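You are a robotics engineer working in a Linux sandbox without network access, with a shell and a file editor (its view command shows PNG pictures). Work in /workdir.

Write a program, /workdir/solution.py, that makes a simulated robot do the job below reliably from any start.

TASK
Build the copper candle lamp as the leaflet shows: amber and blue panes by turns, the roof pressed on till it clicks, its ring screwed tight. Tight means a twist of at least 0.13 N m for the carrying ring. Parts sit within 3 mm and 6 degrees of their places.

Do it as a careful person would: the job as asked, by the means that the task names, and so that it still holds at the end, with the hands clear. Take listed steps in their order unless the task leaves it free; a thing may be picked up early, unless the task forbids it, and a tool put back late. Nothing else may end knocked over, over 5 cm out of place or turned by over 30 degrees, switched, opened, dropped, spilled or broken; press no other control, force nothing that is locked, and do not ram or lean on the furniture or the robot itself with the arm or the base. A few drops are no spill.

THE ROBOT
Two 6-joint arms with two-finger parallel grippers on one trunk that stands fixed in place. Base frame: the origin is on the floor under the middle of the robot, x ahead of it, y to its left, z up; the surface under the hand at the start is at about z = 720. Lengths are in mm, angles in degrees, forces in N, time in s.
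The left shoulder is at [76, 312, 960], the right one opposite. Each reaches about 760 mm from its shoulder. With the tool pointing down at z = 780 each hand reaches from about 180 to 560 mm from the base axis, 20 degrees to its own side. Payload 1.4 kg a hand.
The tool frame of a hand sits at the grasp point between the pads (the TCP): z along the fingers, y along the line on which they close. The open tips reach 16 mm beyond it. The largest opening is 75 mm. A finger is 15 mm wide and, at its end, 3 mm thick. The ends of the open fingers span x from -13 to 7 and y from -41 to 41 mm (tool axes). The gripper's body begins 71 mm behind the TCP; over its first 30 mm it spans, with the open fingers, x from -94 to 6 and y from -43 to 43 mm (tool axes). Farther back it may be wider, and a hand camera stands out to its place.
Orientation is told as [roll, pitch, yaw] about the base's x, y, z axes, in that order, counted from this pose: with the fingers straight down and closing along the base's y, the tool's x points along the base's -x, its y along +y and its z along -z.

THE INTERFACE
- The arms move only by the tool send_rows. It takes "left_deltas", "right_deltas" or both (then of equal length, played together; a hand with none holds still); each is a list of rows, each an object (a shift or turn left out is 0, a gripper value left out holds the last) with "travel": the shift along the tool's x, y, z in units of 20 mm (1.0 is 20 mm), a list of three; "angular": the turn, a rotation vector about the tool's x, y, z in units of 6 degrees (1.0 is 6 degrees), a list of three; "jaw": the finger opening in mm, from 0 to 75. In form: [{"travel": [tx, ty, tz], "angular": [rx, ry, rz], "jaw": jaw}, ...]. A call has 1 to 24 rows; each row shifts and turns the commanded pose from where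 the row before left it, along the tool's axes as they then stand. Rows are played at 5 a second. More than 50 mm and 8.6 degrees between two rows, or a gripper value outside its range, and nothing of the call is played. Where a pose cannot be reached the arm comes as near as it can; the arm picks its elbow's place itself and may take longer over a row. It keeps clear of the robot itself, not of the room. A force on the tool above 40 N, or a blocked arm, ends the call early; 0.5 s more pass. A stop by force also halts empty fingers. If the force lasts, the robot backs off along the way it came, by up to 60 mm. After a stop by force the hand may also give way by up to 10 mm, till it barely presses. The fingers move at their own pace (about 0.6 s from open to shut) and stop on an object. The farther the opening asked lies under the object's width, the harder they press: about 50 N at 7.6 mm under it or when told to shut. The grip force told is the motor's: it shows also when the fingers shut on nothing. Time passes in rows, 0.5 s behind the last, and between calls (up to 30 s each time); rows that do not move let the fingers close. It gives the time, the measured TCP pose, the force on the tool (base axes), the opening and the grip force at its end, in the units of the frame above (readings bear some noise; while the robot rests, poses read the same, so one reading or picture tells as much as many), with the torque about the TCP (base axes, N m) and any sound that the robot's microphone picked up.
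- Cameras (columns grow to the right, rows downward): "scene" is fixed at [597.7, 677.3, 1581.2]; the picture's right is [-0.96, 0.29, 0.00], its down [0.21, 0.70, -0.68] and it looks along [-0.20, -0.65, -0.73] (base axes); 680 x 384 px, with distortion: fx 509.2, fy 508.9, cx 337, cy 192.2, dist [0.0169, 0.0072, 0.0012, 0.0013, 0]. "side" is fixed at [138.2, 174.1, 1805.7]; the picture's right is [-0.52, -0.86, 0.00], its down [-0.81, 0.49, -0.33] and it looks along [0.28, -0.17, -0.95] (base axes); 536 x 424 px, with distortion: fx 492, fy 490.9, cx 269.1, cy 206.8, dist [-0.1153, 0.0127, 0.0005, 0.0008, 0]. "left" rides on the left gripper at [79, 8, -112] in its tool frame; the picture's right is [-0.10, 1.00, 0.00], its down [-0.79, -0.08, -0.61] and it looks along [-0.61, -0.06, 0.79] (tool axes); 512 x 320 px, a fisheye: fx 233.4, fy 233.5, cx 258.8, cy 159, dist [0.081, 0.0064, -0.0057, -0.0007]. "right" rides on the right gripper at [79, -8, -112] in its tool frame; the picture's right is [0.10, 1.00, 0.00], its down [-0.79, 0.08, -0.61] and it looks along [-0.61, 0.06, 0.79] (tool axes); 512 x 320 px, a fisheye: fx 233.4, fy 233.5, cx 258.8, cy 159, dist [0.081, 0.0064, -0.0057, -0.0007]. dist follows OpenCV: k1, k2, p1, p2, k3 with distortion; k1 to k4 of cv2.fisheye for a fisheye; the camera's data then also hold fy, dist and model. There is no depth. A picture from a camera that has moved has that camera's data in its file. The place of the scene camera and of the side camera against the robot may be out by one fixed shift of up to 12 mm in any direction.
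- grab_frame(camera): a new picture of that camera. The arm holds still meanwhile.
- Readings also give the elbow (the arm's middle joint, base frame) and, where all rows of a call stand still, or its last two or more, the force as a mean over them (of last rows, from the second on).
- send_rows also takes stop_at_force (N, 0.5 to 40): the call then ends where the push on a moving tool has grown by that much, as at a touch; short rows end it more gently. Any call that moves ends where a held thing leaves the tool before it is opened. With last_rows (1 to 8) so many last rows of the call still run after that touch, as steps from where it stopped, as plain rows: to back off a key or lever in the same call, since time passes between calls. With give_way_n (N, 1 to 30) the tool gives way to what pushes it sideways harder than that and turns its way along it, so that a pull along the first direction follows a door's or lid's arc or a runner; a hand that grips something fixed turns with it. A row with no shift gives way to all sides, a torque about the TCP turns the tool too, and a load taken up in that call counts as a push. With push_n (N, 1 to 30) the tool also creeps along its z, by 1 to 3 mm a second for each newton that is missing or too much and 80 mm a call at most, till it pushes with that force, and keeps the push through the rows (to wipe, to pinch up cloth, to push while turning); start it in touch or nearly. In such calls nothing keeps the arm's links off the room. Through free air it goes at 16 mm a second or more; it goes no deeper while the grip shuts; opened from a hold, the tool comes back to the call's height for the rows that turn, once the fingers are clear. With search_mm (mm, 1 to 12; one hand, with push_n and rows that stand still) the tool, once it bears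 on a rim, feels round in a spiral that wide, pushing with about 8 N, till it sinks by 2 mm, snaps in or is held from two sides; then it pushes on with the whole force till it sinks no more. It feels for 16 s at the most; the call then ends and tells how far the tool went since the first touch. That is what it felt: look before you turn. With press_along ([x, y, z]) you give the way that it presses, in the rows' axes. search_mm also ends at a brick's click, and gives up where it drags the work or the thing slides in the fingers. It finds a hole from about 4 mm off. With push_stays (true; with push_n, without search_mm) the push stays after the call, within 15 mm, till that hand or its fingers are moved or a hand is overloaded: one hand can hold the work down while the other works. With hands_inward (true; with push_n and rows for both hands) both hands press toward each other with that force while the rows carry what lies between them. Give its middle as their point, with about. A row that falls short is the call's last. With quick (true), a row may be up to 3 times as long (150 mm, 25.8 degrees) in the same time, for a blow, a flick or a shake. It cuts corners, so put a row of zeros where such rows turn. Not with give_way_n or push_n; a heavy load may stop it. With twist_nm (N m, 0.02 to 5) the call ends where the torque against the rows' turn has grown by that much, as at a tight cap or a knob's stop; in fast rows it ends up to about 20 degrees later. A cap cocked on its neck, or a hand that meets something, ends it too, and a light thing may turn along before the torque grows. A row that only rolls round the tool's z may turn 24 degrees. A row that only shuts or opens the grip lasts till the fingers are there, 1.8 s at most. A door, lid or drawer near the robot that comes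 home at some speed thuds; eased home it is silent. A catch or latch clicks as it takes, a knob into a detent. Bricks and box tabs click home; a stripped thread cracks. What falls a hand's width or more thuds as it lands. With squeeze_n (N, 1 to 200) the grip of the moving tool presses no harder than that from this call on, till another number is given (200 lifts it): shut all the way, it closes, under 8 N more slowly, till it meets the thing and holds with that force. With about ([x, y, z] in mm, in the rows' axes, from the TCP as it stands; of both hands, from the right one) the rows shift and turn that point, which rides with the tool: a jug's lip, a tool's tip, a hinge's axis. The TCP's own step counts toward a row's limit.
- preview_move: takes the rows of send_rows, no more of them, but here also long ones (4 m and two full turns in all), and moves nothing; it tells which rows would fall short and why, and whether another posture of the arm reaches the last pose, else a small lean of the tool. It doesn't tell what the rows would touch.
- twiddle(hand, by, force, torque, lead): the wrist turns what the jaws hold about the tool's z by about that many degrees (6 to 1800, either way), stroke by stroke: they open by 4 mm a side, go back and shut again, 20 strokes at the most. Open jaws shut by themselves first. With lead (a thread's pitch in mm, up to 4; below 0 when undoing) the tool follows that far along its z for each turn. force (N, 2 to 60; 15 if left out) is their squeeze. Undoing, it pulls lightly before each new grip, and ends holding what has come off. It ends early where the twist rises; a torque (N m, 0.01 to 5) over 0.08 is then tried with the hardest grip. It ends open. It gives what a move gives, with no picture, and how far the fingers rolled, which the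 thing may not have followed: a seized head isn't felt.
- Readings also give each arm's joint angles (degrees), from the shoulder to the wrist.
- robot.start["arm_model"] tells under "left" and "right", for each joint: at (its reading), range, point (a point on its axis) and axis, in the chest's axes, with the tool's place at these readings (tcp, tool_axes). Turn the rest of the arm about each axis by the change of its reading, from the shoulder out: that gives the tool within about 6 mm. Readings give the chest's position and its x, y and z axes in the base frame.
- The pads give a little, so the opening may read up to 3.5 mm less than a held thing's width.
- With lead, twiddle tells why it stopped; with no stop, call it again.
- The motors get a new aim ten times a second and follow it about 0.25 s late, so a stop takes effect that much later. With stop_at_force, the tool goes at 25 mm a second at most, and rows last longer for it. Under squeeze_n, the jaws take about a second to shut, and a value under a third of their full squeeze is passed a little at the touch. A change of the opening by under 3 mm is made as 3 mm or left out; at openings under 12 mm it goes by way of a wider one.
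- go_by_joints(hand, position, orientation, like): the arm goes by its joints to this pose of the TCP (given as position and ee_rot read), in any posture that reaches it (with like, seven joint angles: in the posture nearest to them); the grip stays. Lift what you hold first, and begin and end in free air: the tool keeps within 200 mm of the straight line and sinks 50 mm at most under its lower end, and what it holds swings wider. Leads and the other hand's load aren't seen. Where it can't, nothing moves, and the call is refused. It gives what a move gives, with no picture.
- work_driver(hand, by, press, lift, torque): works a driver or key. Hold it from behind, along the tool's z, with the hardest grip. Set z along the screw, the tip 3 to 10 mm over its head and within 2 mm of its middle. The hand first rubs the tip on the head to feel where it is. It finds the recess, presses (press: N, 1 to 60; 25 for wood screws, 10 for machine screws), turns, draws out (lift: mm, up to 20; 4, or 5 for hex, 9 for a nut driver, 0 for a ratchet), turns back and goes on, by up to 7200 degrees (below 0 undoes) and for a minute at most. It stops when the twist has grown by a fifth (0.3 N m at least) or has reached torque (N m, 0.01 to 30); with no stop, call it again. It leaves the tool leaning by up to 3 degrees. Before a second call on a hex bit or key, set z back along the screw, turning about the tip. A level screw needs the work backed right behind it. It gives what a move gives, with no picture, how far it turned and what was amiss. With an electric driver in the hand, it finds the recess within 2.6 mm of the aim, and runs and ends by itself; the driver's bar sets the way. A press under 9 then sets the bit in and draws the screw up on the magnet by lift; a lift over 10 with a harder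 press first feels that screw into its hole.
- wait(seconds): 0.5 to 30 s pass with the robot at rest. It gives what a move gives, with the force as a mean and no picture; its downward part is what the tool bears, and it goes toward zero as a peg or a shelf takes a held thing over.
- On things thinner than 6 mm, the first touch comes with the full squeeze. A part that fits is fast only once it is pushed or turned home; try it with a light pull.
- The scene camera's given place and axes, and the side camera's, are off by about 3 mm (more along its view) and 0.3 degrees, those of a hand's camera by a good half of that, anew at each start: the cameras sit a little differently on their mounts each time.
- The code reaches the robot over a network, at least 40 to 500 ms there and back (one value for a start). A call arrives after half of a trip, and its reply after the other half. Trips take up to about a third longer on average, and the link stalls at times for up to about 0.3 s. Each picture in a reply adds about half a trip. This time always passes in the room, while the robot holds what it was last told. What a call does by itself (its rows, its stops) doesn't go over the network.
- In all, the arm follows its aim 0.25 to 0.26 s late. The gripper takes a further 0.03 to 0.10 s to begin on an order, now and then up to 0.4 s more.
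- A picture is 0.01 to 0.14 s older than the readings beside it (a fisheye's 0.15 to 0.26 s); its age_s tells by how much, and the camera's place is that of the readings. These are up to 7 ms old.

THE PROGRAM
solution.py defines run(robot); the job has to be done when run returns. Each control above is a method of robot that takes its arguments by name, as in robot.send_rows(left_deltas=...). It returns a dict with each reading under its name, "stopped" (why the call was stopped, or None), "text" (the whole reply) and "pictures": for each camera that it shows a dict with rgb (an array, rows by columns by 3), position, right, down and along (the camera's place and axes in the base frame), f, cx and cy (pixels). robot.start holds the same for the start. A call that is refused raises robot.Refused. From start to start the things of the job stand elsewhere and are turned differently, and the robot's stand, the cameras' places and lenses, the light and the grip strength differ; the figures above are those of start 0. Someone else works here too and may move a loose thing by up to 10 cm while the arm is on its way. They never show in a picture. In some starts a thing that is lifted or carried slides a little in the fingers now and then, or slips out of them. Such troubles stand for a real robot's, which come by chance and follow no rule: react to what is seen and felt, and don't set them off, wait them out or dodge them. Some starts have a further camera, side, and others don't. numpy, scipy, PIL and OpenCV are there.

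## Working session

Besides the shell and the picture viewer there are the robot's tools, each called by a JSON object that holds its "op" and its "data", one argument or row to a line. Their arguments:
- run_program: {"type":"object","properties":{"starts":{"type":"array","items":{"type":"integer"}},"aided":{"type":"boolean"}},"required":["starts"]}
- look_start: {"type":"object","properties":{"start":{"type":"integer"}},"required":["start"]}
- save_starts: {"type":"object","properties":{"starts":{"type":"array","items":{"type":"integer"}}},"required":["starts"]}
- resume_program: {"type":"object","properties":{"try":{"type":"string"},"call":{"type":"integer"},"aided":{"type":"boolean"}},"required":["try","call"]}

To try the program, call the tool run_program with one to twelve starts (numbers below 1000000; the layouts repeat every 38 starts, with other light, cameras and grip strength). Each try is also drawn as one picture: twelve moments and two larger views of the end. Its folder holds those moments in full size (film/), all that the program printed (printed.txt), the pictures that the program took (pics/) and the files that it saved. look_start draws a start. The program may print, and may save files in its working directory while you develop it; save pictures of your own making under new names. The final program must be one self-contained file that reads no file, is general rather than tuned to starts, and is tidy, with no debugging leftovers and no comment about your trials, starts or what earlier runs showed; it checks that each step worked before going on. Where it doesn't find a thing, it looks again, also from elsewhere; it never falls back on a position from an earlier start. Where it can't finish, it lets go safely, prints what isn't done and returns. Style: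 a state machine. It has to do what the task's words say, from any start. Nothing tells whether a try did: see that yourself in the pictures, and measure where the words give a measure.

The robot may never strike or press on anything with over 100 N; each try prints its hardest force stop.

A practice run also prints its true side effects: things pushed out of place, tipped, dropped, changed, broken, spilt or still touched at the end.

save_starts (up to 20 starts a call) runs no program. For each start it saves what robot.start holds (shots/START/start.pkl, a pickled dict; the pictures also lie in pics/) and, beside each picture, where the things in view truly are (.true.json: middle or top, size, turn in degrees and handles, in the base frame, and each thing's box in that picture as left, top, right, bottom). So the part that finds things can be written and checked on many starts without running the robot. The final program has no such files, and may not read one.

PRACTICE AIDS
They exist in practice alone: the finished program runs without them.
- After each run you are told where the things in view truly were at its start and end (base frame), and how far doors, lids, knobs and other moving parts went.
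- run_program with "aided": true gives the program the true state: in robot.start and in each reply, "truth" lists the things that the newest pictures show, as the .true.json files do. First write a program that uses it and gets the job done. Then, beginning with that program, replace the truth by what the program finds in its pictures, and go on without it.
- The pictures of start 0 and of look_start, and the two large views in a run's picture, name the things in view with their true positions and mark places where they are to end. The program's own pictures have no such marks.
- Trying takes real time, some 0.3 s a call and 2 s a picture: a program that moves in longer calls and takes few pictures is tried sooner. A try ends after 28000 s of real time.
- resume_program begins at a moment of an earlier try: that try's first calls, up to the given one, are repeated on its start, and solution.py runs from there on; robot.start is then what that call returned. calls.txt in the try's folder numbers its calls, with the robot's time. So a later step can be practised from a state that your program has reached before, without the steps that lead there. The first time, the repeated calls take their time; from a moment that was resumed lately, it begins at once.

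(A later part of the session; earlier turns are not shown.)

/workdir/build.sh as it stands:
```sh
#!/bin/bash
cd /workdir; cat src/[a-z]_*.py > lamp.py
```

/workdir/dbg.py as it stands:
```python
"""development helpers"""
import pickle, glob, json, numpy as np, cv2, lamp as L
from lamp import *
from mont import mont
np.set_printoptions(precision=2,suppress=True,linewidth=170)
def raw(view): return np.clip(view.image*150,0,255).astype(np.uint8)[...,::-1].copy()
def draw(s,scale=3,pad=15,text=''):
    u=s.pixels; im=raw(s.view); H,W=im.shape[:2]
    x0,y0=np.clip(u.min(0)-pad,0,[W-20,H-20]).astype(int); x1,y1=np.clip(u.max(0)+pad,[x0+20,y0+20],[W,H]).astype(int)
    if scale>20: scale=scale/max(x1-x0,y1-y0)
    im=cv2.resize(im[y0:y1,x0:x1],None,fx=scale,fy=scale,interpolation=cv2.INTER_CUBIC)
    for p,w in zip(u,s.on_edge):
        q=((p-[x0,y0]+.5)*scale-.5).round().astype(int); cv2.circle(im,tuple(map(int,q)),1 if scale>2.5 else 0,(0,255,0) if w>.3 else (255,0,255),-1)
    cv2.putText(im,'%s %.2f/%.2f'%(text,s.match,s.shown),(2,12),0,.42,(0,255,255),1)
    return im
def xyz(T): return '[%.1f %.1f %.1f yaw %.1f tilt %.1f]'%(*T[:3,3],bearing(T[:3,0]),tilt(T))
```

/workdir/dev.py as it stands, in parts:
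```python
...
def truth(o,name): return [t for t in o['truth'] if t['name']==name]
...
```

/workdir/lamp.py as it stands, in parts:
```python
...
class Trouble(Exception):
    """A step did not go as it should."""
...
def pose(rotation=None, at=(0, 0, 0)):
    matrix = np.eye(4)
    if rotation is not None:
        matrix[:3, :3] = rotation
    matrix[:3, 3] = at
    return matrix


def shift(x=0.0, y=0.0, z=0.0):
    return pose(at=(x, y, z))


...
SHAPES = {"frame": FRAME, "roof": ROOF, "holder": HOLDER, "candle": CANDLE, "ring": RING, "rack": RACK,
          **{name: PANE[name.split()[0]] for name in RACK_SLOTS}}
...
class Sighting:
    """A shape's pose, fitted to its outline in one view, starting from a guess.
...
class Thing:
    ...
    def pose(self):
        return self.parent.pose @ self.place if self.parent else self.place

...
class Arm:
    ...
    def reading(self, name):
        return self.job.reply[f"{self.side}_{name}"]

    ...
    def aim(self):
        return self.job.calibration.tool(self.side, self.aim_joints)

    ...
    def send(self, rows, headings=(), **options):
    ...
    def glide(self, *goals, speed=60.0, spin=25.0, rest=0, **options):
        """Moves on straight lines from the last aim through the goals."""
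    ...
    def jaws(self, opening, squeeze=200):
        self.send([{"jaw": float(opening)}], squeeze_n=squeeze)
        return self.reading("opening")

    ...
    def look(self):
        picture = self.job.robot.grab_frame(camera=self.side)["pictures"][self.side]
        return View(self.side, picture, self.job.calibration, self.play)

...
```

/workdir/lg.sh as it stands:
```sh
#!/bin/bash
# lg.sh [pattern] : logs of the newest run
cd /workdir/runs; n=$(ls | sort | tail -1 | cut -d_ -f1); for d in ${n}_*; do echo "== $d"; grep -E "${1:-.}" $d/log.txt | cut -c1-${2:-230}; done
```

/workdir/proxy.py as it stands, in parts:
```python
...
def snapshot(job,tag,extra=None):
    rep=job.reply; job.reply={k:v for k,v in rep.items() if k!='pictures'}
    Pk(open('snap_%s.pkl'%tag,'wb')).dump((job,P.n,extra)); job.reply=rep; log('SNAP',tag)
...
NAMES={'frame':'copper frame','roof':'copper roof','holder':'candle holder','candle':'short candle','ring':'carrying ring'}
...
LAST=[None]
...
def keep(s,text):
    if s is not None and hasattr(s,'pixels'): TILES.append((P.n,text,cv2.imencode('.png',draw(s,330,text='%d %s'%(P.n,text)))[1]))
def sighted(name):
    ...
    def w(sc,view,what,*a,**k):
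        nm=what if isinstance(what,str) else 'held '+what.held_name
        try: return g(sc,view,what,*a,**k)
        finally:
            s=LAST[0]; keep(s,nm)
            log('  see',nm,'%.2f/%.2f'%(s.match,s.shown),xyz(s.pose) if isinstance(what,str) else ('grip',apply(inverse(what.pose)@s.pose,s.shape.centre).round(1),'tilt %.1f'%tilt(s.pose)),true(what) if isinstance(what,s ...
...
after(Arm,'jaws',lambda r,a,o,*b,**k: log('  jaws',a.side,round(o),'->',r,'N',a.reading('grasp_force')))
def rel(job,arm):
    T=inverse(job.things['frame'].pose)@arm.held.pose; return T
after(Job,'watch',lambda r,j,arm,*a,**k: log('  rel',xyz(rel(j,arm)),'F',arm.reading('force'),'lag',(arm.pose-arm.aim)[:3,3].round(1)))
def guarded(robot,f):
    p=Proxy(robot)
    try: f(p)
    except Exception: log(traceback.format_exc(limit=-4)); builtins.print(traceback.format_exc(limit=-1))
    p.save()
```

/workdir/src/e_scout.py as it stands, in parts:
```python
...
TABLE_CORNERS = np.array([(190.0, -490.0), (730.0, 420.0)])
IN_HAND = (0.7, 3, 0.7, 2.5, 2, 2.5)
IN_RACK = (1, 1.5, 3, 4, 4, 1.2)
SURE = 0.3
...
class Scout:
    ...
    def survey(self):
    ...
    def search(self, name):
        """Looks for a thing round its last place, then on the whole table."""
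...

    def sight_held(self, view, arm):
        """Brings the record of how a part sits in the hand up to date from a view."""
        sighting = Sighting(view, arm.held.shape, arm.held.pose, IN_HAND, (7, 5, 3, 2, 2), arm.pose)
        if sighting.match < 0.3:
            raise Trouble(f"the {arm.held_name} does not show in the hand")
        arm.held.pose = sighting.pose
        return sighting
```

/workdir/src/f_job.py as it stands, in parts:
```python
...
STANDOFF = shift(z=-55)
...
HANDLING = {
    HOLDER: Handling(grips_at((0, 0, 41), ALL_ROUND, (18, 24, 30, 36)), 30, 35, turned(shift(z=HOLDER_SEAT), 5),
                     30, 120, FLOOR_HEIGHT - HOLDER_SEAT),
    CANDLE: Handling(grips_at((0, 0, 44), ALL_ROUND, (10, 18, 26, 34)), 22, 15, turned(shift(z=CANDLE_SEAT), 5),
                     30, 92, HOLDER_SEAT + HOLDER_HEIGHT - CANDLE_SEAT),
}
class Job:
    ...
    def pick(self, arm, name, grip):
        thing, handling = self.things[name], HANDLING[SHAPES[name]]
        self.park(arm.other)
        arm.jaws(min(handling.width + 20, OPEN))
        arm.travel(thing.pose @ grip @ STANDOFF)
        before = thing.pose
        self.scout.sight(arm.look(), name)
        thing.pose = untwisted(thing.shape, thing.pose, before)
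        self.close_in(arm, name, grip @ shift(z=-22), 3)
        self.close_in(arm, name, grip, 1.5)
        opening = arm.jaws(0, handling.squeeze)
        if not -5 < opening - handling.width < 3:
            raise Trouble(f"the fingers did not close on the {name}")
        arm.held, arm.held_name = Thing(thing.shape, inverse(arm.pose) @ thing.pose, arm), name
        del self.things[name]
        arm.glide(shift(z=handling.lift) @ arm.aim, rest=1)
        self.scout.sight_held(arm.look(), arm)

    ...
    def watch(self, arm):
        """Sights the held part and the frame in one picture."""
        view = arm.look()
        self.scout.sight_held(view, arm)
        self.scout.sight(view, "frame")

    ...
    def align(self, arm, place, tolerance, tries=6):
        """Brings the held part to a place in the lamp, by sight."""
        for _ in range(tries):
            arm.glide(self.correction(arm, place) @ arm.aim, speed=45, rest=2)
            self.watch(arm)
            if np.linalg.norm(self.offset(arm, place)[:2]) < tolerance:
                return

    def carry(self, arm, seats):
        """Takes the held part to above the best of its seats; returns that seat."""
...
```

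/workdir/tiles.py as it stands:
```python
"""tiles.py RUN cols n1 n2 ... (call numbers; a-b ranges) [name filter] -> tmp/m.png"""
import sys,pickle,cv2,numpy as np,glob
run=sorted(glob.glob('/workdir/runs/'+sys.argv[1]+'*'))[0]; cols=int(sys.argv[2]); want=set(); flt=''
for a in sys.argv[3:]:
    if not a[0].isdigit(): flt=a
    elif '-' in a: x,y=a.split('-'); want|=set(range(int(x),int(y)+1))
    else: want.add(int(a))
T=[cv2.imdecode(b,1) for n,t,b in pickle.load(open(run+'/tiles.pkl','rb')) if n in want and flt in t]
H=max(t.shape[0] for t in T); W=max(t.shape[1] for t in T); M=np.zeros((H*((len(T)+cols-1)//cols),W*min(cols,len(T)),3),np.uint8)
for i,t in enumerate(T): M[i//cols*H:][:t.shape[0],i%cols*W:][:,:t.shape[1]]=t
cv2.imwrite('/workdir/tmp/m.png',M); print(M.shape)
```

```bash
cd /workdir; ./lg.sh
```

```text
== 009_start0
[44] cand roof 20 [(0.74, 0.93, 574, -244, 0), (0.4, 0.88, 573, -244, 0), (0.29, 0.93, 574, -244, 0)]
[44] cand rack 20 [(0.5, 0.97, 528, 181, 0), (0.26, 0.66, 480, 197, 0), (0.2, 0.63, 496, 101, 0)]
[44] cand holder 20 [(0.57, 0.84, 442, -224, 0), (0.24, 0.58, 452, -248, 95), (0.21, 0.62, 435, -214, 96)]
[44] cand ring 20 [(0.4, 0.81, 458, -405, 102), (0.11, 0.28, 462, -398, 102), (0.1, 0.28, 453, -390, 102)]
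[44] cand candle 20 [(0.43, 0.74, 364, 100, 0), (0.15, 0.51, 564, 417, 89), (0.12, 0.35, 544, 410, 89)]
[44] SNAP survey
[44] plan ('right', '[437.4 -226.4 766.3 yaw -162.6 tilt 156.0]')
[46]   jaws right 50 -> 50.2 N 0.1
[48]   see holder 0.00/0.97 [442.7 -224.8 720.1 yaw 2.4 tilt 0.1] [381.0, -181.0, 743.0] y90.0 t0
[48] the holder is not where it was
[56] cand holder 3 [(0.39, 0.58, 381, -177, 0), (0.15, 0.3, 392, -152, 95), (0.07, 0.23, 348, -199, 96)]
[56] plan ('right', '[376.6 -179.6 766.1 yaw -153.1 tilt 156.0]')
[57]   jaws right 50 -> 50.2 N 0.0
[59]   see holder 0.91/1.00 [379.7 -176.3 718.9 yaw -0.6 tilt 0.2] [381.0, -181.0, 743.0] y90.0 t0
[61]   see holder 0.92/1.00 [379.8 -177.1 718.4 yaw -1.0 tilt 0.2] [381.0, -181.0, 743.0] y90.0 t0
[63]   see holder 0.86/1.00 [380.2 -177.0 718.5 yaw -4.7 tilt 0.2] [381.0, -181.0, 743.0] y90.0 t0
[64]   jaws right 0 -> 29.3 N 32.7
[66]   see held holder 0.83/0.76 ('grip', array([ 5.6,  0.1, 22.6]), 'tilt 0.4') 
[66] SNAP picked
[68]   see held holder 0.73/0.76 ('grip', array([ 5.9,  0.2, 22.5]), 'tilt 1.8') 
[68]   see frame 0.92/0.67 [458.6 -52.0 720.3 yaw 35.1 tilt 0.1] [460.0, -56.0, 780.0] y-146.0 t0
[68]   rel [1.8 3.5 137.3 yaw -59.6 tilt 1.9] F [-2.5, -2.8, -0.6] lag [0.1 2.7 1.6]
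[70]   see held holder 0.66/0.76 ('grip', array([ 6.2,  0.5, 22.9]), 'tilt 0.9') 
[70]   see frame 0.93/0.66 [458.0 -50.8 720.1 yaw 35.2 tilt 0.1] [460.0, -56.0, 780.0] y-146.0 t0
[70]   rel [0.6 -1.9 135.9 yaw -60.3 tilt 1.0] F [-0.5, 0.3, -0.2] lag [0.8 2.2 1.7]
[72]   see held holder 0.69/0.75 ('grip', array([ 5.9,  0.6, 22.8]), 'tilt 0.5') 
[72]   see frame 0.95/0.66 [457.9 -50.4 720.1 yaw 35.4 tilt 0.1] [460.0, -56.0, 780.0] y-146.0 t0
[72]   rel [-0.6 -1.3 136.5 yaw -60.5 tilt 0.4] F [-3.6, -2.4, -2.1] lag [1.1 1.1 2. ]
[74]   see held holder 0.39/0.78 ('grip', array([ 7.3,  0.5, 23.4]), 'tilt 0.9') 
[74]   see frame 0.89/0.55 [458.1 -50.4 719.7 yaw 35.2 tilt 0.1] [460.0, -56.0, 780.0] y-146.0 t0
[74]   rel [-1.5 -0.2 46.3 yaw -60.3 tilt 0.8] F [-0.8, -0.4, -0.5] lag [0.8 0.3 4.1]
[76]   see held holder 0.38/0.79 ('grip', array([ 7.4,  0.5, 23.6]), 'tilt 2.2') 
[76]   see frame 0.89/0.54 [458.2 -50.6 719.8 yaw 35.2 tilt 0.1] [460.0, -56.0, 780.0] y-146.0 t0
[76]   rel [1.1 0.6 44.5 yaw -60.2 tilt 2.1] F [-3.1, -2.0, -0.7] lag [0.6 1.1 3.8]
[78]   see held holder 0.32/0.79 ('grip', array([ 7.5,  0.1, 22.8]), 'tilt 0.8') 
[78]   see frame 0.88/0.51 [458.1 -50.4 719.9 yaw 35.2 tilt 0.1] [460.0, -56.0, 780.0] y-146.0 t0
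[78]   rel [0.2 -1.5 25.1 yaw -60.5 tilt 0.7] F [-1.2, -0.1, 0.1] lag [1.9 0.7 3.3]
[80]   see held holder 0.32/0.79 ('grip', array([ 8. ,  0.2, 22.3]), 'tilt 0.7') 
[80]   see frame 0.88/0.51 [457.9 -50.1 719.8 yaw 35.2 tilt 0.1] [460.0, -56.0, 780.0] y-146.0 t0
[80]   rel [0.0 -0.6 25.3 yaw -60.4 tilt 0.6] F [-3.0, -1.9, 0.0] lag [2.3 0.4 3.1]
[82]   see held holder 0.39/0.79 ('grip', array([ 8.7, -0.1, 21.5]), 'tilt 2.0') 
[82]   see frame 0.89/0.50 [457.9 -50.1 719.7 yaw 35.2 tilt 0.1] [460.0, -56.0, 780.0] y-146.0 t0
[82]   rel [-0.6 0.5 25.4 yaw -60.3 tilt 1.9] F [-3.6, -2.5, -0.9] lag [1.8 0.8 2.7]
[84]   see held holder 0.40/0.80 ('grip', array([ 9.3, -0.4, 20.7]), 'tilt 1.1') 
[84]   see frame 0.90/0.49 [458.1 -50.2 719.6 yaw 35.3 tilt 0.1] [460.0, -56.0, 780.0] y-146.0 t0
[84]   rel [-0.5 0.8 25.7 yaw -60.6 tilt 1.0] F [0.5, 0.1, 0.0] lag [1.6 1.2 2.7]
[86]   see held holder 0.43/0.81 ('grip', array([ 9.3, -0.1, 20.8]), 'tilt 0.7') 
[86]   see frame 0.88/0.50 [458.4 -50.1 719.6 yaw 35.3 tilt 0.2] [460.0, -56.0, 780.0] y-146.0 t0
[86]   rel [-2.1 0.2 26.1 yaw -60.6 tilt 0.7] F [-3.4, -2.1, 1.2] lag [0.3 0.5 3.9]
[88]   see held holder 0.35/0.80 ('grip', array([ 9.7, -0.1, 20.7]), 'tilt 0.4') 
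[88]   see frame 0.88/0.50 [458.6 -50.2 719.0 yaw 35.3 tilt 0.2] [460.0, -56.0, 780.0] y-146.0 t0
[88]   rel [-2.1 0.8 26.5 yaw -60.4 tilt 0.5] F [0.2, 1.9, 4.8] lag [-1.4  0.   4.8]
[88] SNAP aligned
[90]   see held holder 0.40/0.80 ('grip', array([ 9.7, -0.1, 20.7]), 'tilt 0.5') 
[90]   see frame 0.88/0.50 [458.6 -50.6 718.7 yaw 35.2 tilt 0.1] [461.0, -56.0, 780.0] y-146.0 t0
[90]   rel [-2.1 0.8 26.3 yaw -60.4 tilt 0.6] F [-2.2, 1.7, 8.7] lag [-1.2 -0.2  6.7]
[90] [462.0, -56.0, 769.0] y69.0 t10 [461.0, -56.0, 780.0] y-146.0 t0
[92]   see held holder 0.38/0.80 ('grip', array([ 9.9, -0.1, 20.3]), 'tilt 0.8') 
[92]   see frame 0.88/0.50 [458.1 -50.7 718.5 yaw 35.2 tilt 0.0] [461.0, -56.0, 780.0] y-146.0 t0
[92]   rel [-1.7 0.7 26.2 yaw -60.3 tilt 0.8] F [-1.3, 2.8, 11.0] lag [-1.3 -0.3  8.6]
[92] [462.0, -56.0, 769.0] y69.0 t9 [461.0, -56.0, 780.0] y-146.0 t0
[94]   see held holder 0.36/0.80 ('grip', array([10.2,  0.2, 20.3]), 'tilt 0.6') 
[94]   see frame 0.87/0.50 [457.8 -51.1 717.6 yaw 35.2 tilt 0.1] [461.0, -56.0, 780.0] y-146.0 t0
[94]   rel [-1.7 0.8 26.2 yaw -60.3 tilt 0.7] F [-8.5, -1.8, 12.9] lag [-1.2 -0.8 10.2]
[94] [462.0, -56.0, 769.0] y69.0 t9 [461.0, -56.0, 780.0] y-146.0 t0
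[96]   see held holder 0.35/0.80 ('grip', array([10.1,  0.2, 20.2]), 'tilt 0.6') 
[96]   see frame 0.89/0.50 [457.6 -50.9 717.6 yaw 35.2 tilt 0.4] [461.0, -56.0, 780.0] y-146.0 t0
[96]   rel [-1.5 0.6 26.1 yaw -60.3 tilt 0.9] F [-8.2, -1.8, 14.8] lag [-0.8 -0.5 12.5]
[96] [463.0, -56.0, 769.0] y69.0 t9 [461.0, -56.0, 780.0] y-146.0 t0
[98]   see held holder 0.40/0.80 ('grip', array([ 9.7,  0.3, 20.2]), 'tilt 1.2') 
[98]   see frame 0.89/0.50 [457.8 -51.0 717.2 yaw 35.2 tilt 0.7] [461.0, -56.0, 781.0] y-146.0 t1
[98]   rel [-0.4 0.2 25.8 yaw -60.2 tilt 1.8] F [-7.0, -1.2, 18.2] lag [-0.3 -0.5 14.3]
[98] [463.0, -56.0, 769.0] y69.0 t9 [461.0, -56.0, 781.0] y-146.0 t1
== 009_start22
[43] cand roof 20 [(0.74, 0.91, 511, -197, 0), (0.21, 0.85, 510, -196, 0), (0.18, 0.84, 510, -197, 0)]
[43] cand rack 20 [(0.54, 0.9, 491, 221, 0), (0.33, 0.62, 439, 219, 0), (0.21, 0.55, 491, 136, 0)]
[43] cand holder 20 [(0.44, 0.85, 413, -351, 0), (0.29, 0.7, 402, -342, 95), (0.18, 0.51, 415, -376, 96)]
[43] cand ring 20 [(0.47, 0.71, 313, -251, 102), (0.11, 0.26, 321, -249, 102), (0.09, 0.24, 313, -241, 102)]
[43] cand candle 20 [(0.39, 0.81, 337, 106, 0), (0.15, 0.4, 601, 170, 89), (0.14, 0.45, 347, 101, 89)]
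[43] SNAP survey
[43] plan ('right', '[407.6 -350.9 766.2 yaw 178.6 tilt 156.0]')
[45]   jaws right 50 -> 50.0 N 0.0
[47]   see holder 0.90/1.00 [410.7 -355.0 718.1 yaw 0.6 tilt 0.2] [397.0, -363.0, 743.0] y-129.0 t0
[49]   see holder 0.85/1.00 [411.6 -355.1 717.1 yaw -5.0 tilt 0.5] [397.0, -363.0, 743.0] y-129.0 t0
[51]   see holder 0.82/1.00 [412.2 -355.2 717.2 yaw -2.7 tilt 0.6] [397.0, -363.0, 743.0] y-129.0 t0
[52]   jaws right 0 -> 29.0 N 33.7
[54]   see held holder 0.77/0.75 ('grip', array([ 4.6,  1.2, 22.8]), 'tilt 0.7') 
[54] SNAP picked
[56]   see held holder 0.69/0.76 ('grip', array([ 4.1,  1.1, 22.7]), 'tilt 0.8') 
[56]   see frame 0.92/0.68 [487.6 3.0 720.3 yaw 4.7 tilt 0.1] [484.0, -9.0, 780.0] y63.0 t0
[56]   rel [-0.0 2.4 138.1 yaw 30.3 tilt 0.9] F [-4.2, -3.1, -2.0] lag [0.6 1.6 2.1]
[58]   see held holder 0.65/0.77 ('grip', array([ 4.2,  1.3, 23. ]), 'tilt 0.7') 
[58]   see frame 0.90/0.66 [486.5 4.0 720.3 yaw 4.6 tilt 0.1] [484.0, -9.0, 780.0] y63.0 t0
[58]   rel [0.7 -0.6 135.8 yaw 30.2 tilt 0.7] F [-1.1, -0.1, -0.4] lag [0.5 1.6 2.2]
[60]   see held holder 0.41/0.79 ('grip', array([ 5.3,  1.6, 24.6]), 'tilt 3.1') 
[60]   see frame 0.77/0.55 [486.8 5.2 719.8 yaw 4.6 tilt 0.1] [484.0, -9.0, 780.0] y63.0 t0
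[60]   rel [-0.6 -2.8 44.7 yaw 30.2 tilt 3.0] F [-0.9, -0.7, 0.7] lag [-0.4 -0.6  3.2]
[62]   see held holder 0.48/0.79 ('grip', array([ 5.3,  1.3, 24.3]), 'tilt 3.6') 
[62]   see frame 0.83/0.56 [486.6 6.1 720.0 yaw 4.8 tilt 0.2] [484.0, -9.0, 780.0] y63.0 t0
[62]   rel [2.6 -0.1 43.9 yaw 30.2 tilt 3.4] F [-3.3, -2.7, 0.0] lag [0.8 0.  2.1]
[64]   see held holder 0.62/0.79 ('grip', array([ 5.9,  1.1, 23.6]), 'tilt 2.7') 
[64]   see frame 0.84/0.56 [486.5 6.0 720.3 yaw 4.7 tilt 0.1] [484.0, -9.0, 780.0] y63.0 t0
[64]   rel [0.8 -0.6 46.0 yaw 29.9 tilt 2.6] F [-4.5, -2.8, -0.2] lag [ 1.2 -0.5  2.7]
[66]   see held holder 0.41/0.81 ('grip', array([ 6.5,  0.8, 22.9]), 'tilt 0.2') 
[66]   see frame 0.82/0.57 [486.8 5.9 720.4 yaw 4.8 tilt 0.3] [484.0, -9.0, 780.0] y63.0 t0
[66]   rel [-1.5 -0.9 25.5 yaw 30.0 tilt 0.1] F [0.9, 0.4, -0.4] lag [ 0.7 -0.9  2.7]
[68]   see held holder 0.35/0.81 ('grip', array([ 6.8,  1.2, 22.2]), 'tilt 0.7') 
[68]   see frame 0.84/0.56 [486.5 6.0 720.0 yaw 4.7 tilt 0.1] [484.0, -9.0, 780.0] y63.0 t0
[68]   rel [-1.0 -0.5 25.7 yaw 30.0 tilt 0.6] F [-6.1, -4.4, -0.6] lag [-0.  -1.3  2.4]
[70]   see held holder 0.39/0.81 ('grip', array([ 6.6,  0.8, 22.4]), 'tilt 0.2') 
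[70]   see frame 0.83/0.54 [487.0 6.3 719.8 yaw 4.8 tilt 0.2] [484.0, -9.0, 780.0] y63.0 t0
[70]   rel [-1.8 -1.1 26.4 yaw 29.9 tilt 0.2] F [-5.1, -3.3, 1.4] lag [-1.6 -2.2  3.6]
[72]   see held holder 0.47/0.81 ('grip', array([ 6.2,  0.7, 23.5]), 'tilt 0.6') 
[72]   see frame 0.81/0.55 [486.7 6.1 719.2 yaw 4.7 tilt 0.2] [484.0, -9.0, 780.0] y63.0 t0
[72]   rel [-2.0 -1.1 26.3 yaw 30.0 tilt 0.8] F [-5.4, -4.6, 3.6] lag [-3.7 -3.5  5.3]
[74]   see held holder 0.45/0.81 ('grip', array([ 5.6,  0.8, 24.3]), 'tilt 0.3') 
[74]   see frame 0.81/0.55 [486.7 6.3 719.1 yaw 4.7 tilt 0.2] [484.0, -9.0, 780.0] y63.0 t0
[74]   rel [-1.1 -0.5 25.7 yaw 30.1 tilt 0.1] F [-1.9, -3.2, 6.8] lag [-5.1 -4.4  6.4]
[76]   see held holder 0.49/0.81 ('grip', array([ 4.2,  0.8, 25. ]), 'tilt 3.1') 
[76]   see frame 0.82/0.55 [486.9 6.7 719.4 yaw 4.7 tilt 0.1] [484.0, -9.0, 780.0] y63.0 t0
[76]   rel [0.9 0.7 25.0 yaw 30.1 tilt 3.0] F [-6.1, -4.9, 6.1] lag [-6.1 -4.9  7.1]
[76] SNAP aligned
[78]   see held holder 0.41/0.80 ('grip', array([ 3.9,  1.2, 25.1]), 'tilt 5.1') 
[78]   see frame 0.82/0.57 [486.5 6.7 719.5 yaw 4.7 tilt 0.4] [484.0, -8.0, 781.0] y63.0 t1
[78]   rel [2.7 2.2 24.3 yaw 30.2 tilt 5.5] F [-1.3, -1.7, 10.0] lag [-5.4 -4.1  9. ]
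[78] [483.0, -9.0, 771.0] y-94.0 t13 [484.0, -8.0, 781.0] y63.0 t1
[80]   see held holder 0.39/0.81 ('grip', array([ 3.1,  1.2, 25.5]), 'tilt 5.8') 
[80]   see frame 0.82/0.56 [486.0 7.0 719.6 yaw 4.8 tilt 0.8] [485.0, -8.0, 781.0] y63.0 t1
[80]   rel [4.6 3.3 23.2 yaw 30.1 tilt 6.7] F [-3.8, -4.5, 11.3] lag [-4.7 -3.3 10.7]
[80] [485.0, -8.0, 771.0] y-94.0 t13 [485.0, -8.0, 781.0] y63.0 t1
[82]   see held holder 0.41/0.82 ('grip', array([ 2.5,  1. , 26.5]), 'tilt 9.1') 
[82]   see frame 0.77/0.56 [485.8 6.8 721.1 yaw 4.8 tilt 2.4] [486.0, -7.0, 783.0] y63.0 t3
[82]   rel [10.4 6.6 21.0 yaw 30.1 tilt 11.5] F [-3.1, -4.1, 12.9] lag [-1.3 -0.7 12.6]
[82] [489.0, -5.0, 770.0] y-94.0 t11 [486.0, -7.0, 783.0] y63.0 t3
[84]   see held holder 0.43/0.81 ('grip', array([ 2.5,  1.2, 26.3]), 'tilt 10.8') 
[84]   see frame 0.71/0.53 [485.4 6.6 722.9 yaw 4.9 tilt 4.3] [488.0, -6.0, 785.0] y63.0 t5
[84]   rel [14.7 10.0 19.2 yaw 30.1 tilt 15.1] F [-1.0, -3.6, 15.2] lag [ 2.   2.1 13.9]
[84] [493.0, -2.0, 769.0] y-94.0 t10 [488.0, -6.0, 785.0] y63.0 t5
[86]   see held holder 0.40/0.81 ('grip', array([ 2.5,  1.2, 26.1]), 'tilt 11.2') 
[86]   see frame 0.82/0.53 [485.2 6.4 722.7 yaw 4.7 tilt 4.8] [488.0, -6.0, 785.0] y63.0 t5
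[86]   rel [14.6 10.0 19.2 yaw 30.2 tilt 16.0] F [-1.3, -2.9, 18.0] lag [ 1.8  2.1 15.8]
[86] [493.0, -2.0, 769.0] y-94.0 t10 [488.0, -6.0, 785.0] y63.0 t5
```

```bash
cd /workdir; python3 - <<'E'
import pickle
log=pickle.load(open('runs/009_start0/log.pkl','rb'))
for i,(n,k,o) in enumerate(log):
    if i>=63:
        t=[t for t in o.get('truth') or [] if t['name']=='candle holder']
        if t and n=='grab_frame': print(i,t[0]['centre'],t[0]['tilt'],t[0]['foot_top_z'],end=' | ')
print(log[64][2]['text'])
E
ls runs/009_start0/pics | tail -3; python3 tiles.py 009_start0 4 63 66 72 74 80 88 held; python3 - <<'E'
import cv2,glob,numpy as np
f=sorted(glob.glob('/workdir/runs/009_start0/pics/*right.png'))
a=cv2.imread('/workdir/tmp/m.png'); b=np.hstack([cv2.resize(cv2.imread(x)[0:230,150:370],None,fx=2.6,fy=2.6,interpolation=cv2.INTER_CUBIC) for x in (f[-14],f[-9])])
W=max(a.shape[1],b.shape[1]); pad=lambda x:cv2.copyMakeBorder(x,0,0,0,W-x.shape[1],0)
cv2.imwrite('/workdir/tmp/m.png',np.vstack([pad(a),pad(b)]))
E
```

```text
63 [381.0, -181.0, 743.0] 0 [720.0, 766.0] | 66 [378.0, -182.0, 772.0] 0 [748.0, 795.0] | 68 [458.0, -53.0, 881.0] 0 [858.0, 904.0] | 70 [461.0, -58.0, 880.0] 1 [856.0, 904.0] | 72 [460.0, -58.0, 880.0] 3 [856.0, 905.0] | 74 [459.0, -58.0, 791.0] 3 [767.0, 815.0] | 76 [461.0, -56.0, 789.0] 3 [765.0, 814.0] | 78 [462.0, -57.0, 769.0] 5 [744.0, 795.0] | 80 [462.0, -57.0, 769.0] 6 [744.0, 795.0] | 82 [461.0, -56.0, 769.0] 6 [743.0, 794.0] | 84 [462.0, -55.0, 768.0] 8 [742.0, 795.0] | 86 [462.0, -57.0, 769.0] 10 [742.0, 796.0] | 88 [462.0, -56.0, 769.0] 10 [742.0, 796.0] | 90 [462.0, -56.0, 769.0] 10 [742.0, 796.0] | 92 [462.0, -56.0, 769.0] 9 [742.0, 795.0] | 94 [462.0, -56.0, 769.0] 9 [742.0, 795.0] | 96 [463.0, -56.0, 769.0] 9 [742.0, 795.0] | 98 [463.0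, -56.0, 769.0] 9 [742.0, 795.0] | clock: 115.4
left_position: [304.1, 369.9, 1013.3]
left_ee_rot: [1.4, -13.3, -5.2]
left_force: [0.7, 0.2, 0.3]
left_mean force: [0.49, 0.31, 0.27]
left_ft_torque: [0.02, -0.02, -0.02]
left_opening: 74.9
left_grasp_force: 0.1
left_joint angles: [-14.8, -6.5, 0.0, 102.3, 71.2, 86.8, -19.5]
left_elbow: [51.0, 297.0, 1222.1]
right_position: [378.2, -180.5, 766.2]
right_ee_rot: [1.5, -24.8, 24.9]
right_force: [0.4, -0.1, 0.3]
right_mean force: [-1.14, -0.49, 0.57]
right_ft_torque: [-0.01, 0.0, 0.03]
right_opening: 29.3
right_grasp_force: 32.7
right_joint angles: [19.4, 23.5, 0.0, 132.5, -0.5, 86.2, -5.0]
right_elbow: [177.9, -258.0, 1202.1]
right joints allow a turn about the tool's z of: [130.0, -120.0]
chest position: [0.1, 0.0, 959.9]
chest axes: [[1.0, 0.0, 0.0], [0.0, 1.0, 0.0], [0.0, 0.0, 1.0]]
119_right.png
121_right.json
121_right.png
(660, 972, 3)
```

View /workdir/tmp/m.png

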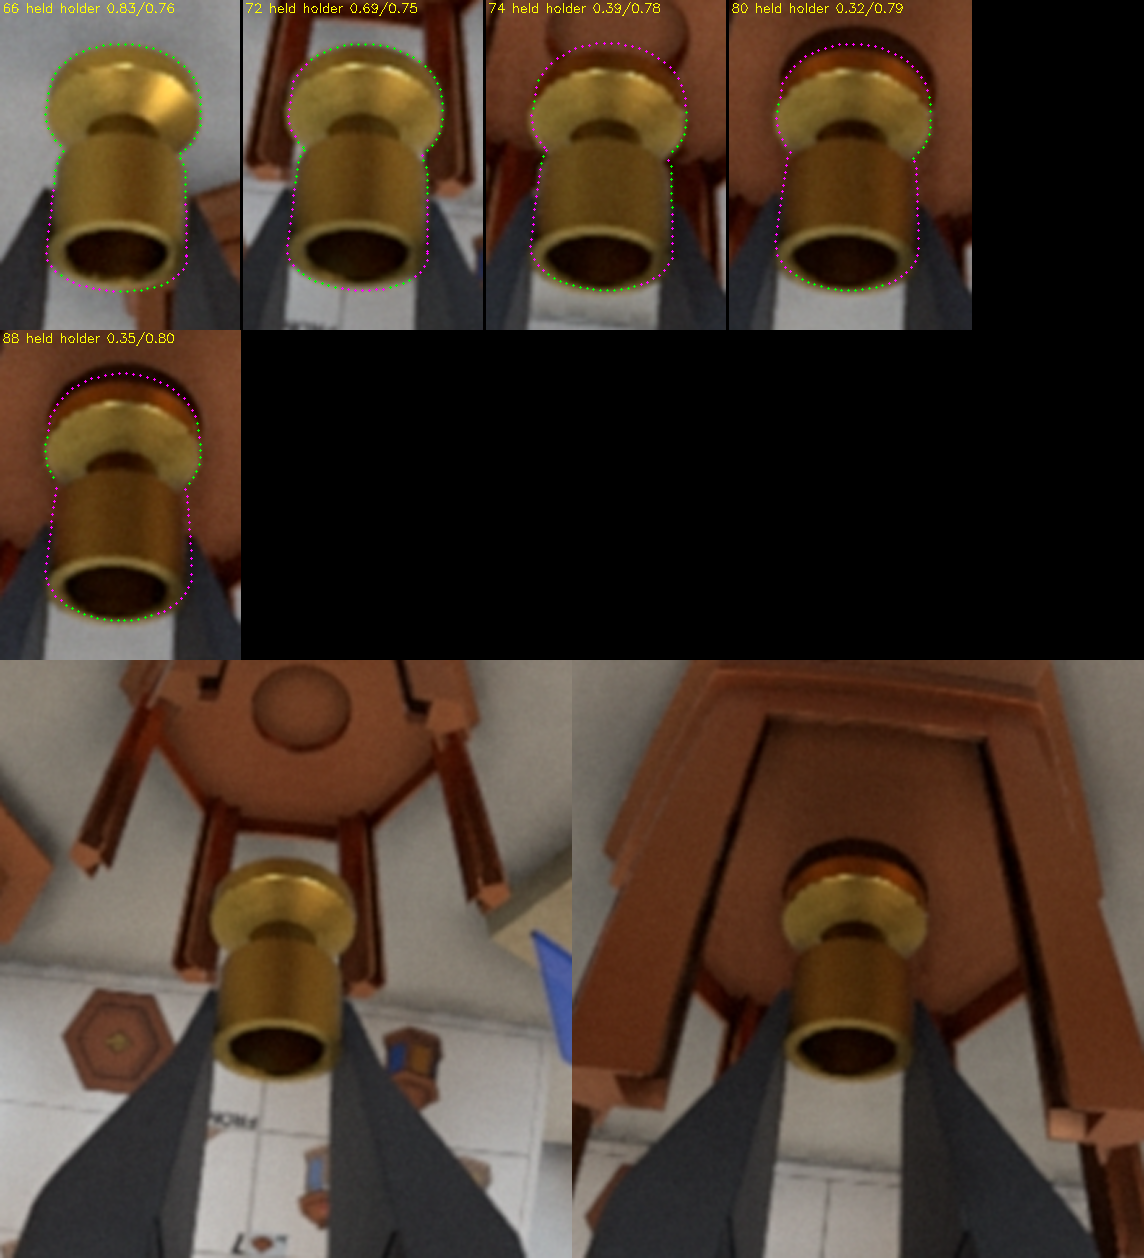

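```bash
cd /workdir
python3 - <<'E'
p='/workdir/src/e_scout.py'; s=open(p).read()
s=s.replace("IN_HAND = (0.7, 3, 0.7, 2.5, 2, 2.5)\n","JUST_GRIPPED = (0.5, 0.5, 0.5, 1.5, 2, 1.5)\nUNMOVED = (0.05,) * 6\nSLIPPED = (0.7, 6, 0.7, 5, 1, 5)\n")
a=s.index("    def sight_held")
s=s[:a]+'''    def sight_held(self, view, arm, spread=UNMOVED):
        """Brings the record of how a part sits in the hand up to date from a view."""
        held = arm.held
        kept = Sighting(view, held.shape, held.pose, spread, (4, 3, 2, 2), arm.pose)
        slid = Sighting(view, held.shape, held.pose, SLIPPED, (12, 8, 5, 3, 2, 2), arm.pose)
        sighting = slid if slid.match > kept.match + 0.25 else kept
        if sighting.match < 0.15:
            raise Trouble(f"the {arm.held_name} does not show in the hand")
        if sighting is slid or spread is not UNMOVED:
            held.pose = sighting.pose
        return sighting


'''
open(p,'w').write(s)
p='/workdir/src/f_job.py'; s=open(p).read()
s=s.replace("self.scout.sight_held(arm.look(), arm)","self.scout.sight_held(arm.look(), arm, JUST_GRIPPED)")
open(p,'w').write(s)
p='/workdir/proxy.py'; s=open(p).read()
s=s.replace('''        try: return g(sc,view,what,*a,**k)
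        finally:
            s=LAST[0]; keep(s,nm)''','''        s=None
        try: s=g(sc,view,what,*a,**k); return s
        finally:
            s=s or LAST[0]; keep(s,nm)''')
s=s.replace("""log('  rel',xyz(rel(j,arm)),'F',arm.reading('force'),'lag',(arm.pose-arm.aim)[:3,3].round(1)))""","""log('  rel',xyz(rel(j,arm)),'F',arm.reading('force'),'lag',(arm.pose-arm.aim)[:3,3].round(1),'true',truerel(arm.held_name)))""")
s=s.replace("def rel(job,arm):","""def truerel(name):
    f=P.truth.get('copper frame'); t=P.truth.get(NAMES.get(name,name.rsplit(' ',1)[0]))
    if not f or not t: return ''
    f=f[0]; t=min(t,key=lambda t:np.linalg.norm(np.subtract(t['centre'],f['centre'])[:2])-t['centre'][2]*('pane' in name))
    return '%s z%s t%s ft%s'%(np.subtract(t['centre'],f['centre'])[:2],t['foot_top_z'][0]-720,t['tilt'],f['tilt'])
def rel(job,arm):""")
open(p,'w').write(s)
E
cat > solution.py <<'E'
import sys; sys.path.insert(0,'/workdir')
from proxy import *
def go(p):
    j=Job(p); j.scout.survey(); snapshot(j,'survey')
    for name in ('holder',):
      h=HANDLING[SHAPES[name]]
      for k in range(3):
        try:
            plan=j.plan(name,h.seats); log('plan',plan and (plan[0].side,xyz(j.things[name].pose@plan[1])))
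            arm,grip=plan; j.pick(arm,name,grip); break
        except Lost as e: log(e); arm.glide(arm.aim@STANDOFF); j.scout.search(e.name)
      snapshot(j,'picked')
      for k in range(3):
        try: seat=j.carry(arm,h.seats); break
        except Lost as e: log(e); j.scout.search(e.name)
      j.align(arm,shift(z=h.hover)@seat,4)
      j.align(arm,shift(z=h.entry+25)@seat,2.5)
      j.align(arm,shift(z=h.entry+5)@seat,0.4)
      snapshot(j,'aligned',seat)
      for k in range(2):
        arm.glide(shift(z=-3.5)@arm.aim,rest=2); j.watch(arm)
      arm.send([{}]*2,push_n=5,search_mm=4,press_along=list(-arm.pose[2,:3])); log(j.reply['text'].split('clock')[0], j.reply['text'].split('\n')[-1]); j.watch(arm)
      arm.jaws(h.width+8); j.watch(arm)
def run(robot): guarded(robot,go)
E
./build.sh
```

```text
(no output)
```

{"op": "run_program", "data": {
  "starts": [0,22],
  "aided": true
}}

```text
start 0: the program ran to its end; ended at 141 s after 81 calls; force stops 0; side effects: none; picture: runs/010_start0/film.png
truly, at the start (base frame, mm): copper frame middle [460.0, -56.0, 780.0], turned -146.0 degrees; candle holder middle [440.0, -229.0, 743.0], turned 93.0 degrees; short candle middle [370.0, 97.0, 750.0], turned 65.0 degrees; amber pane middle [509.0, 236.0, 777.0], turned -113.0 degrees; blue pane middle [474.0, 157.0, 777.0], turned -113.0 degrees; amber pane middle [520.0, 137.0, 777.0], turned -113.0 degrees; blue pane middle [554.0, 216.0, 777.0], turned -113.0 degrees; amber pane middle [600.0, 196.0, 777.0], turned -113.0 degrees; blue pane middle [566.0, 117.0, 777.0], turned -113.0 degrees; copper roof middle [572.0, -253.0, 765.0], turned -90.0 degrees; carrying ring middle [460.0, -386.0, 728.0], turned 161.0 degrees; button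 peg middle [440.0, 440.0, 748.0], turned 180.0 degrees; button peg middle [490.0, 440.0, 748.0], turned 180.0 degrees; cedar rail middle [545.0, 440.0, 801.0], turned -90.0 degrees; drilled stile middle [390.0, 700.0, 738.0], turned -90.0 degrees; rail rack middle [525.0, 440.0, 733.0], turned -90.0 degrees
truly, at the end (base frame, mm): copper frame middle [460.0, -56.0, 780.0], turned -146.0 degrees; candle holder middle [461.0, -56.0, 756.0], turned 86.0 degrees; short candle middle [370.0, 97.0, 750.0], turned 65.0 degrees; amber pane middle [509.0, 236.0, 777.0], turned -113.0 degrees; blue pane middle [474.0, 157.0, 777.0], turned -113.0 degrees; amber pane middle [520.0, 137.0, 777.0], turned -113.0 degrees; blue pane middle [554.0, 216.0, 777.0], turned -113.0 degrees; amber pane middle [600.0, 196.0, 777.0], turned -113.0 degrees; blue pane middle [566.0, 117.0, 777.0], turned -113.0 degrees; copper roof middle [572.0, -253.0, 765.0], turned -90.0 degrees; carrying ring middle [460.0, -386.0, 728.0], turned 161.0 degrees; pane rack middle [537.0, 176.0, 732.0], turned -113.0 degrees; button peg middle [440.0, 440.0, 748.0], turned 180.0 degrees; candle lamp leaflet middle [764.0, -36.0, 853.0], turned -89.0 degrees; button peg middle [490.0, 440.0, 748.0], turned 180.0 degrees; cedar rail middle [545.0, 440.0, 801.0], turned -90.0 degrees

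start 22: the program ran to its end; ended at 130 s after 82 calls; force stops 0; side effects: none; picture: runs/010_start22/film.png
truly, at the start (base frame, mm): copper frame middle [484.0, -9.0, 780.0], turned 63.0 degrees; candle holder middle [397.0, -363.0, 743.0], turned -129.0 degrees; short candle middle [344.0, 102.0, 750.0], turned -116.0 degrees; amber pane middle [445.0, 253.0, 777.0], turned -90.0 degrees; blue pane middle [444.0, 167.0, 777.0], turned -90.0 degrees; amber pane middle [494.0, 167.0, 777.0], turned -90.0 degrees; blue pane middle [495.0, 253.0, 777.0], turned -90.0 degrees; amber pane middle [545.0, 253.0, 777.0], turned -90.0 degrees; blue pane middle [544.0, 167.0, 777.0], turned -90.0 degrees; copper roof middle [501.0, -210.0, 765.0], turned -89.0 degrees; carrying ring middle [317.0, -238.0, 728.0], turned 142.0 degrees; button peg middle [390.0, 490.0, 748.0], turned 180.0 degrees; button peg middle [440.0, 490.0, 748.0], turned 180.0 degrees; cedar rail middle [495.0, 490.0, 801.0], turned -90.0 degrees; rail rack middle [475.0, 490.0, 733.0], turned -90.0 degrees; cedar rail middle [555.0, 490.0, 801.0], turned -90.0 degrees
truly, at the end (base frame, mm): copper frame middle [484.0, -9.0, 780.0], turned 63.0 degrees; candle holder middle [484.0, -8.0, 756.0], turned -95.0 degrees; short candle middle [344.0, 102.0, 750.0], turned -116.0 degrees; amber pane middle [445.0, 253.0, 777.0], turned -90.0 degrees; blue pane middle [444.0, 167.0, 777.0], turned -90.0 degrees; amber pane middle [494.0, 167.0, 777.0], turned -90.0 degrees; blue pane middle [495.0, 253.0, 777.0], turned -90.0 degrees; amber pane middle [545.0, 253.0, 777.0], turned -90.0 degrees; blue pane middle [544.0, 167.0, 777.0], turned -90.0 degrees; copper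 roof middle [501.0, -210.0, 765.0], turned -89.0 degrees; carrying ring middle [317.0, -238.0, 728.0], turned 142.0 degrees; pane rack middle [495.0, 210.0, 732.0], turned -90.0 degrees; candle lamp leaflet middle [714.0, 27.0, 853.0], turned -91.0 degrees; button peg middle [390.0, 490.0, 748.0], turned 180.0 degrees; cedar rail middle [495.0, 490.0, 801.0], turned -90.0 degrees; button peg middle [440.0, 490.0, 748.0], turned 180.0 degrees
Traceback (most recent call last):
  File "/workdir/lamp.py", line 1058, in sight_held
    raise Trouble(f"the {arm.held_name} does not show in the hand")
lamp.Trouble: the holder does not show in the hand
```

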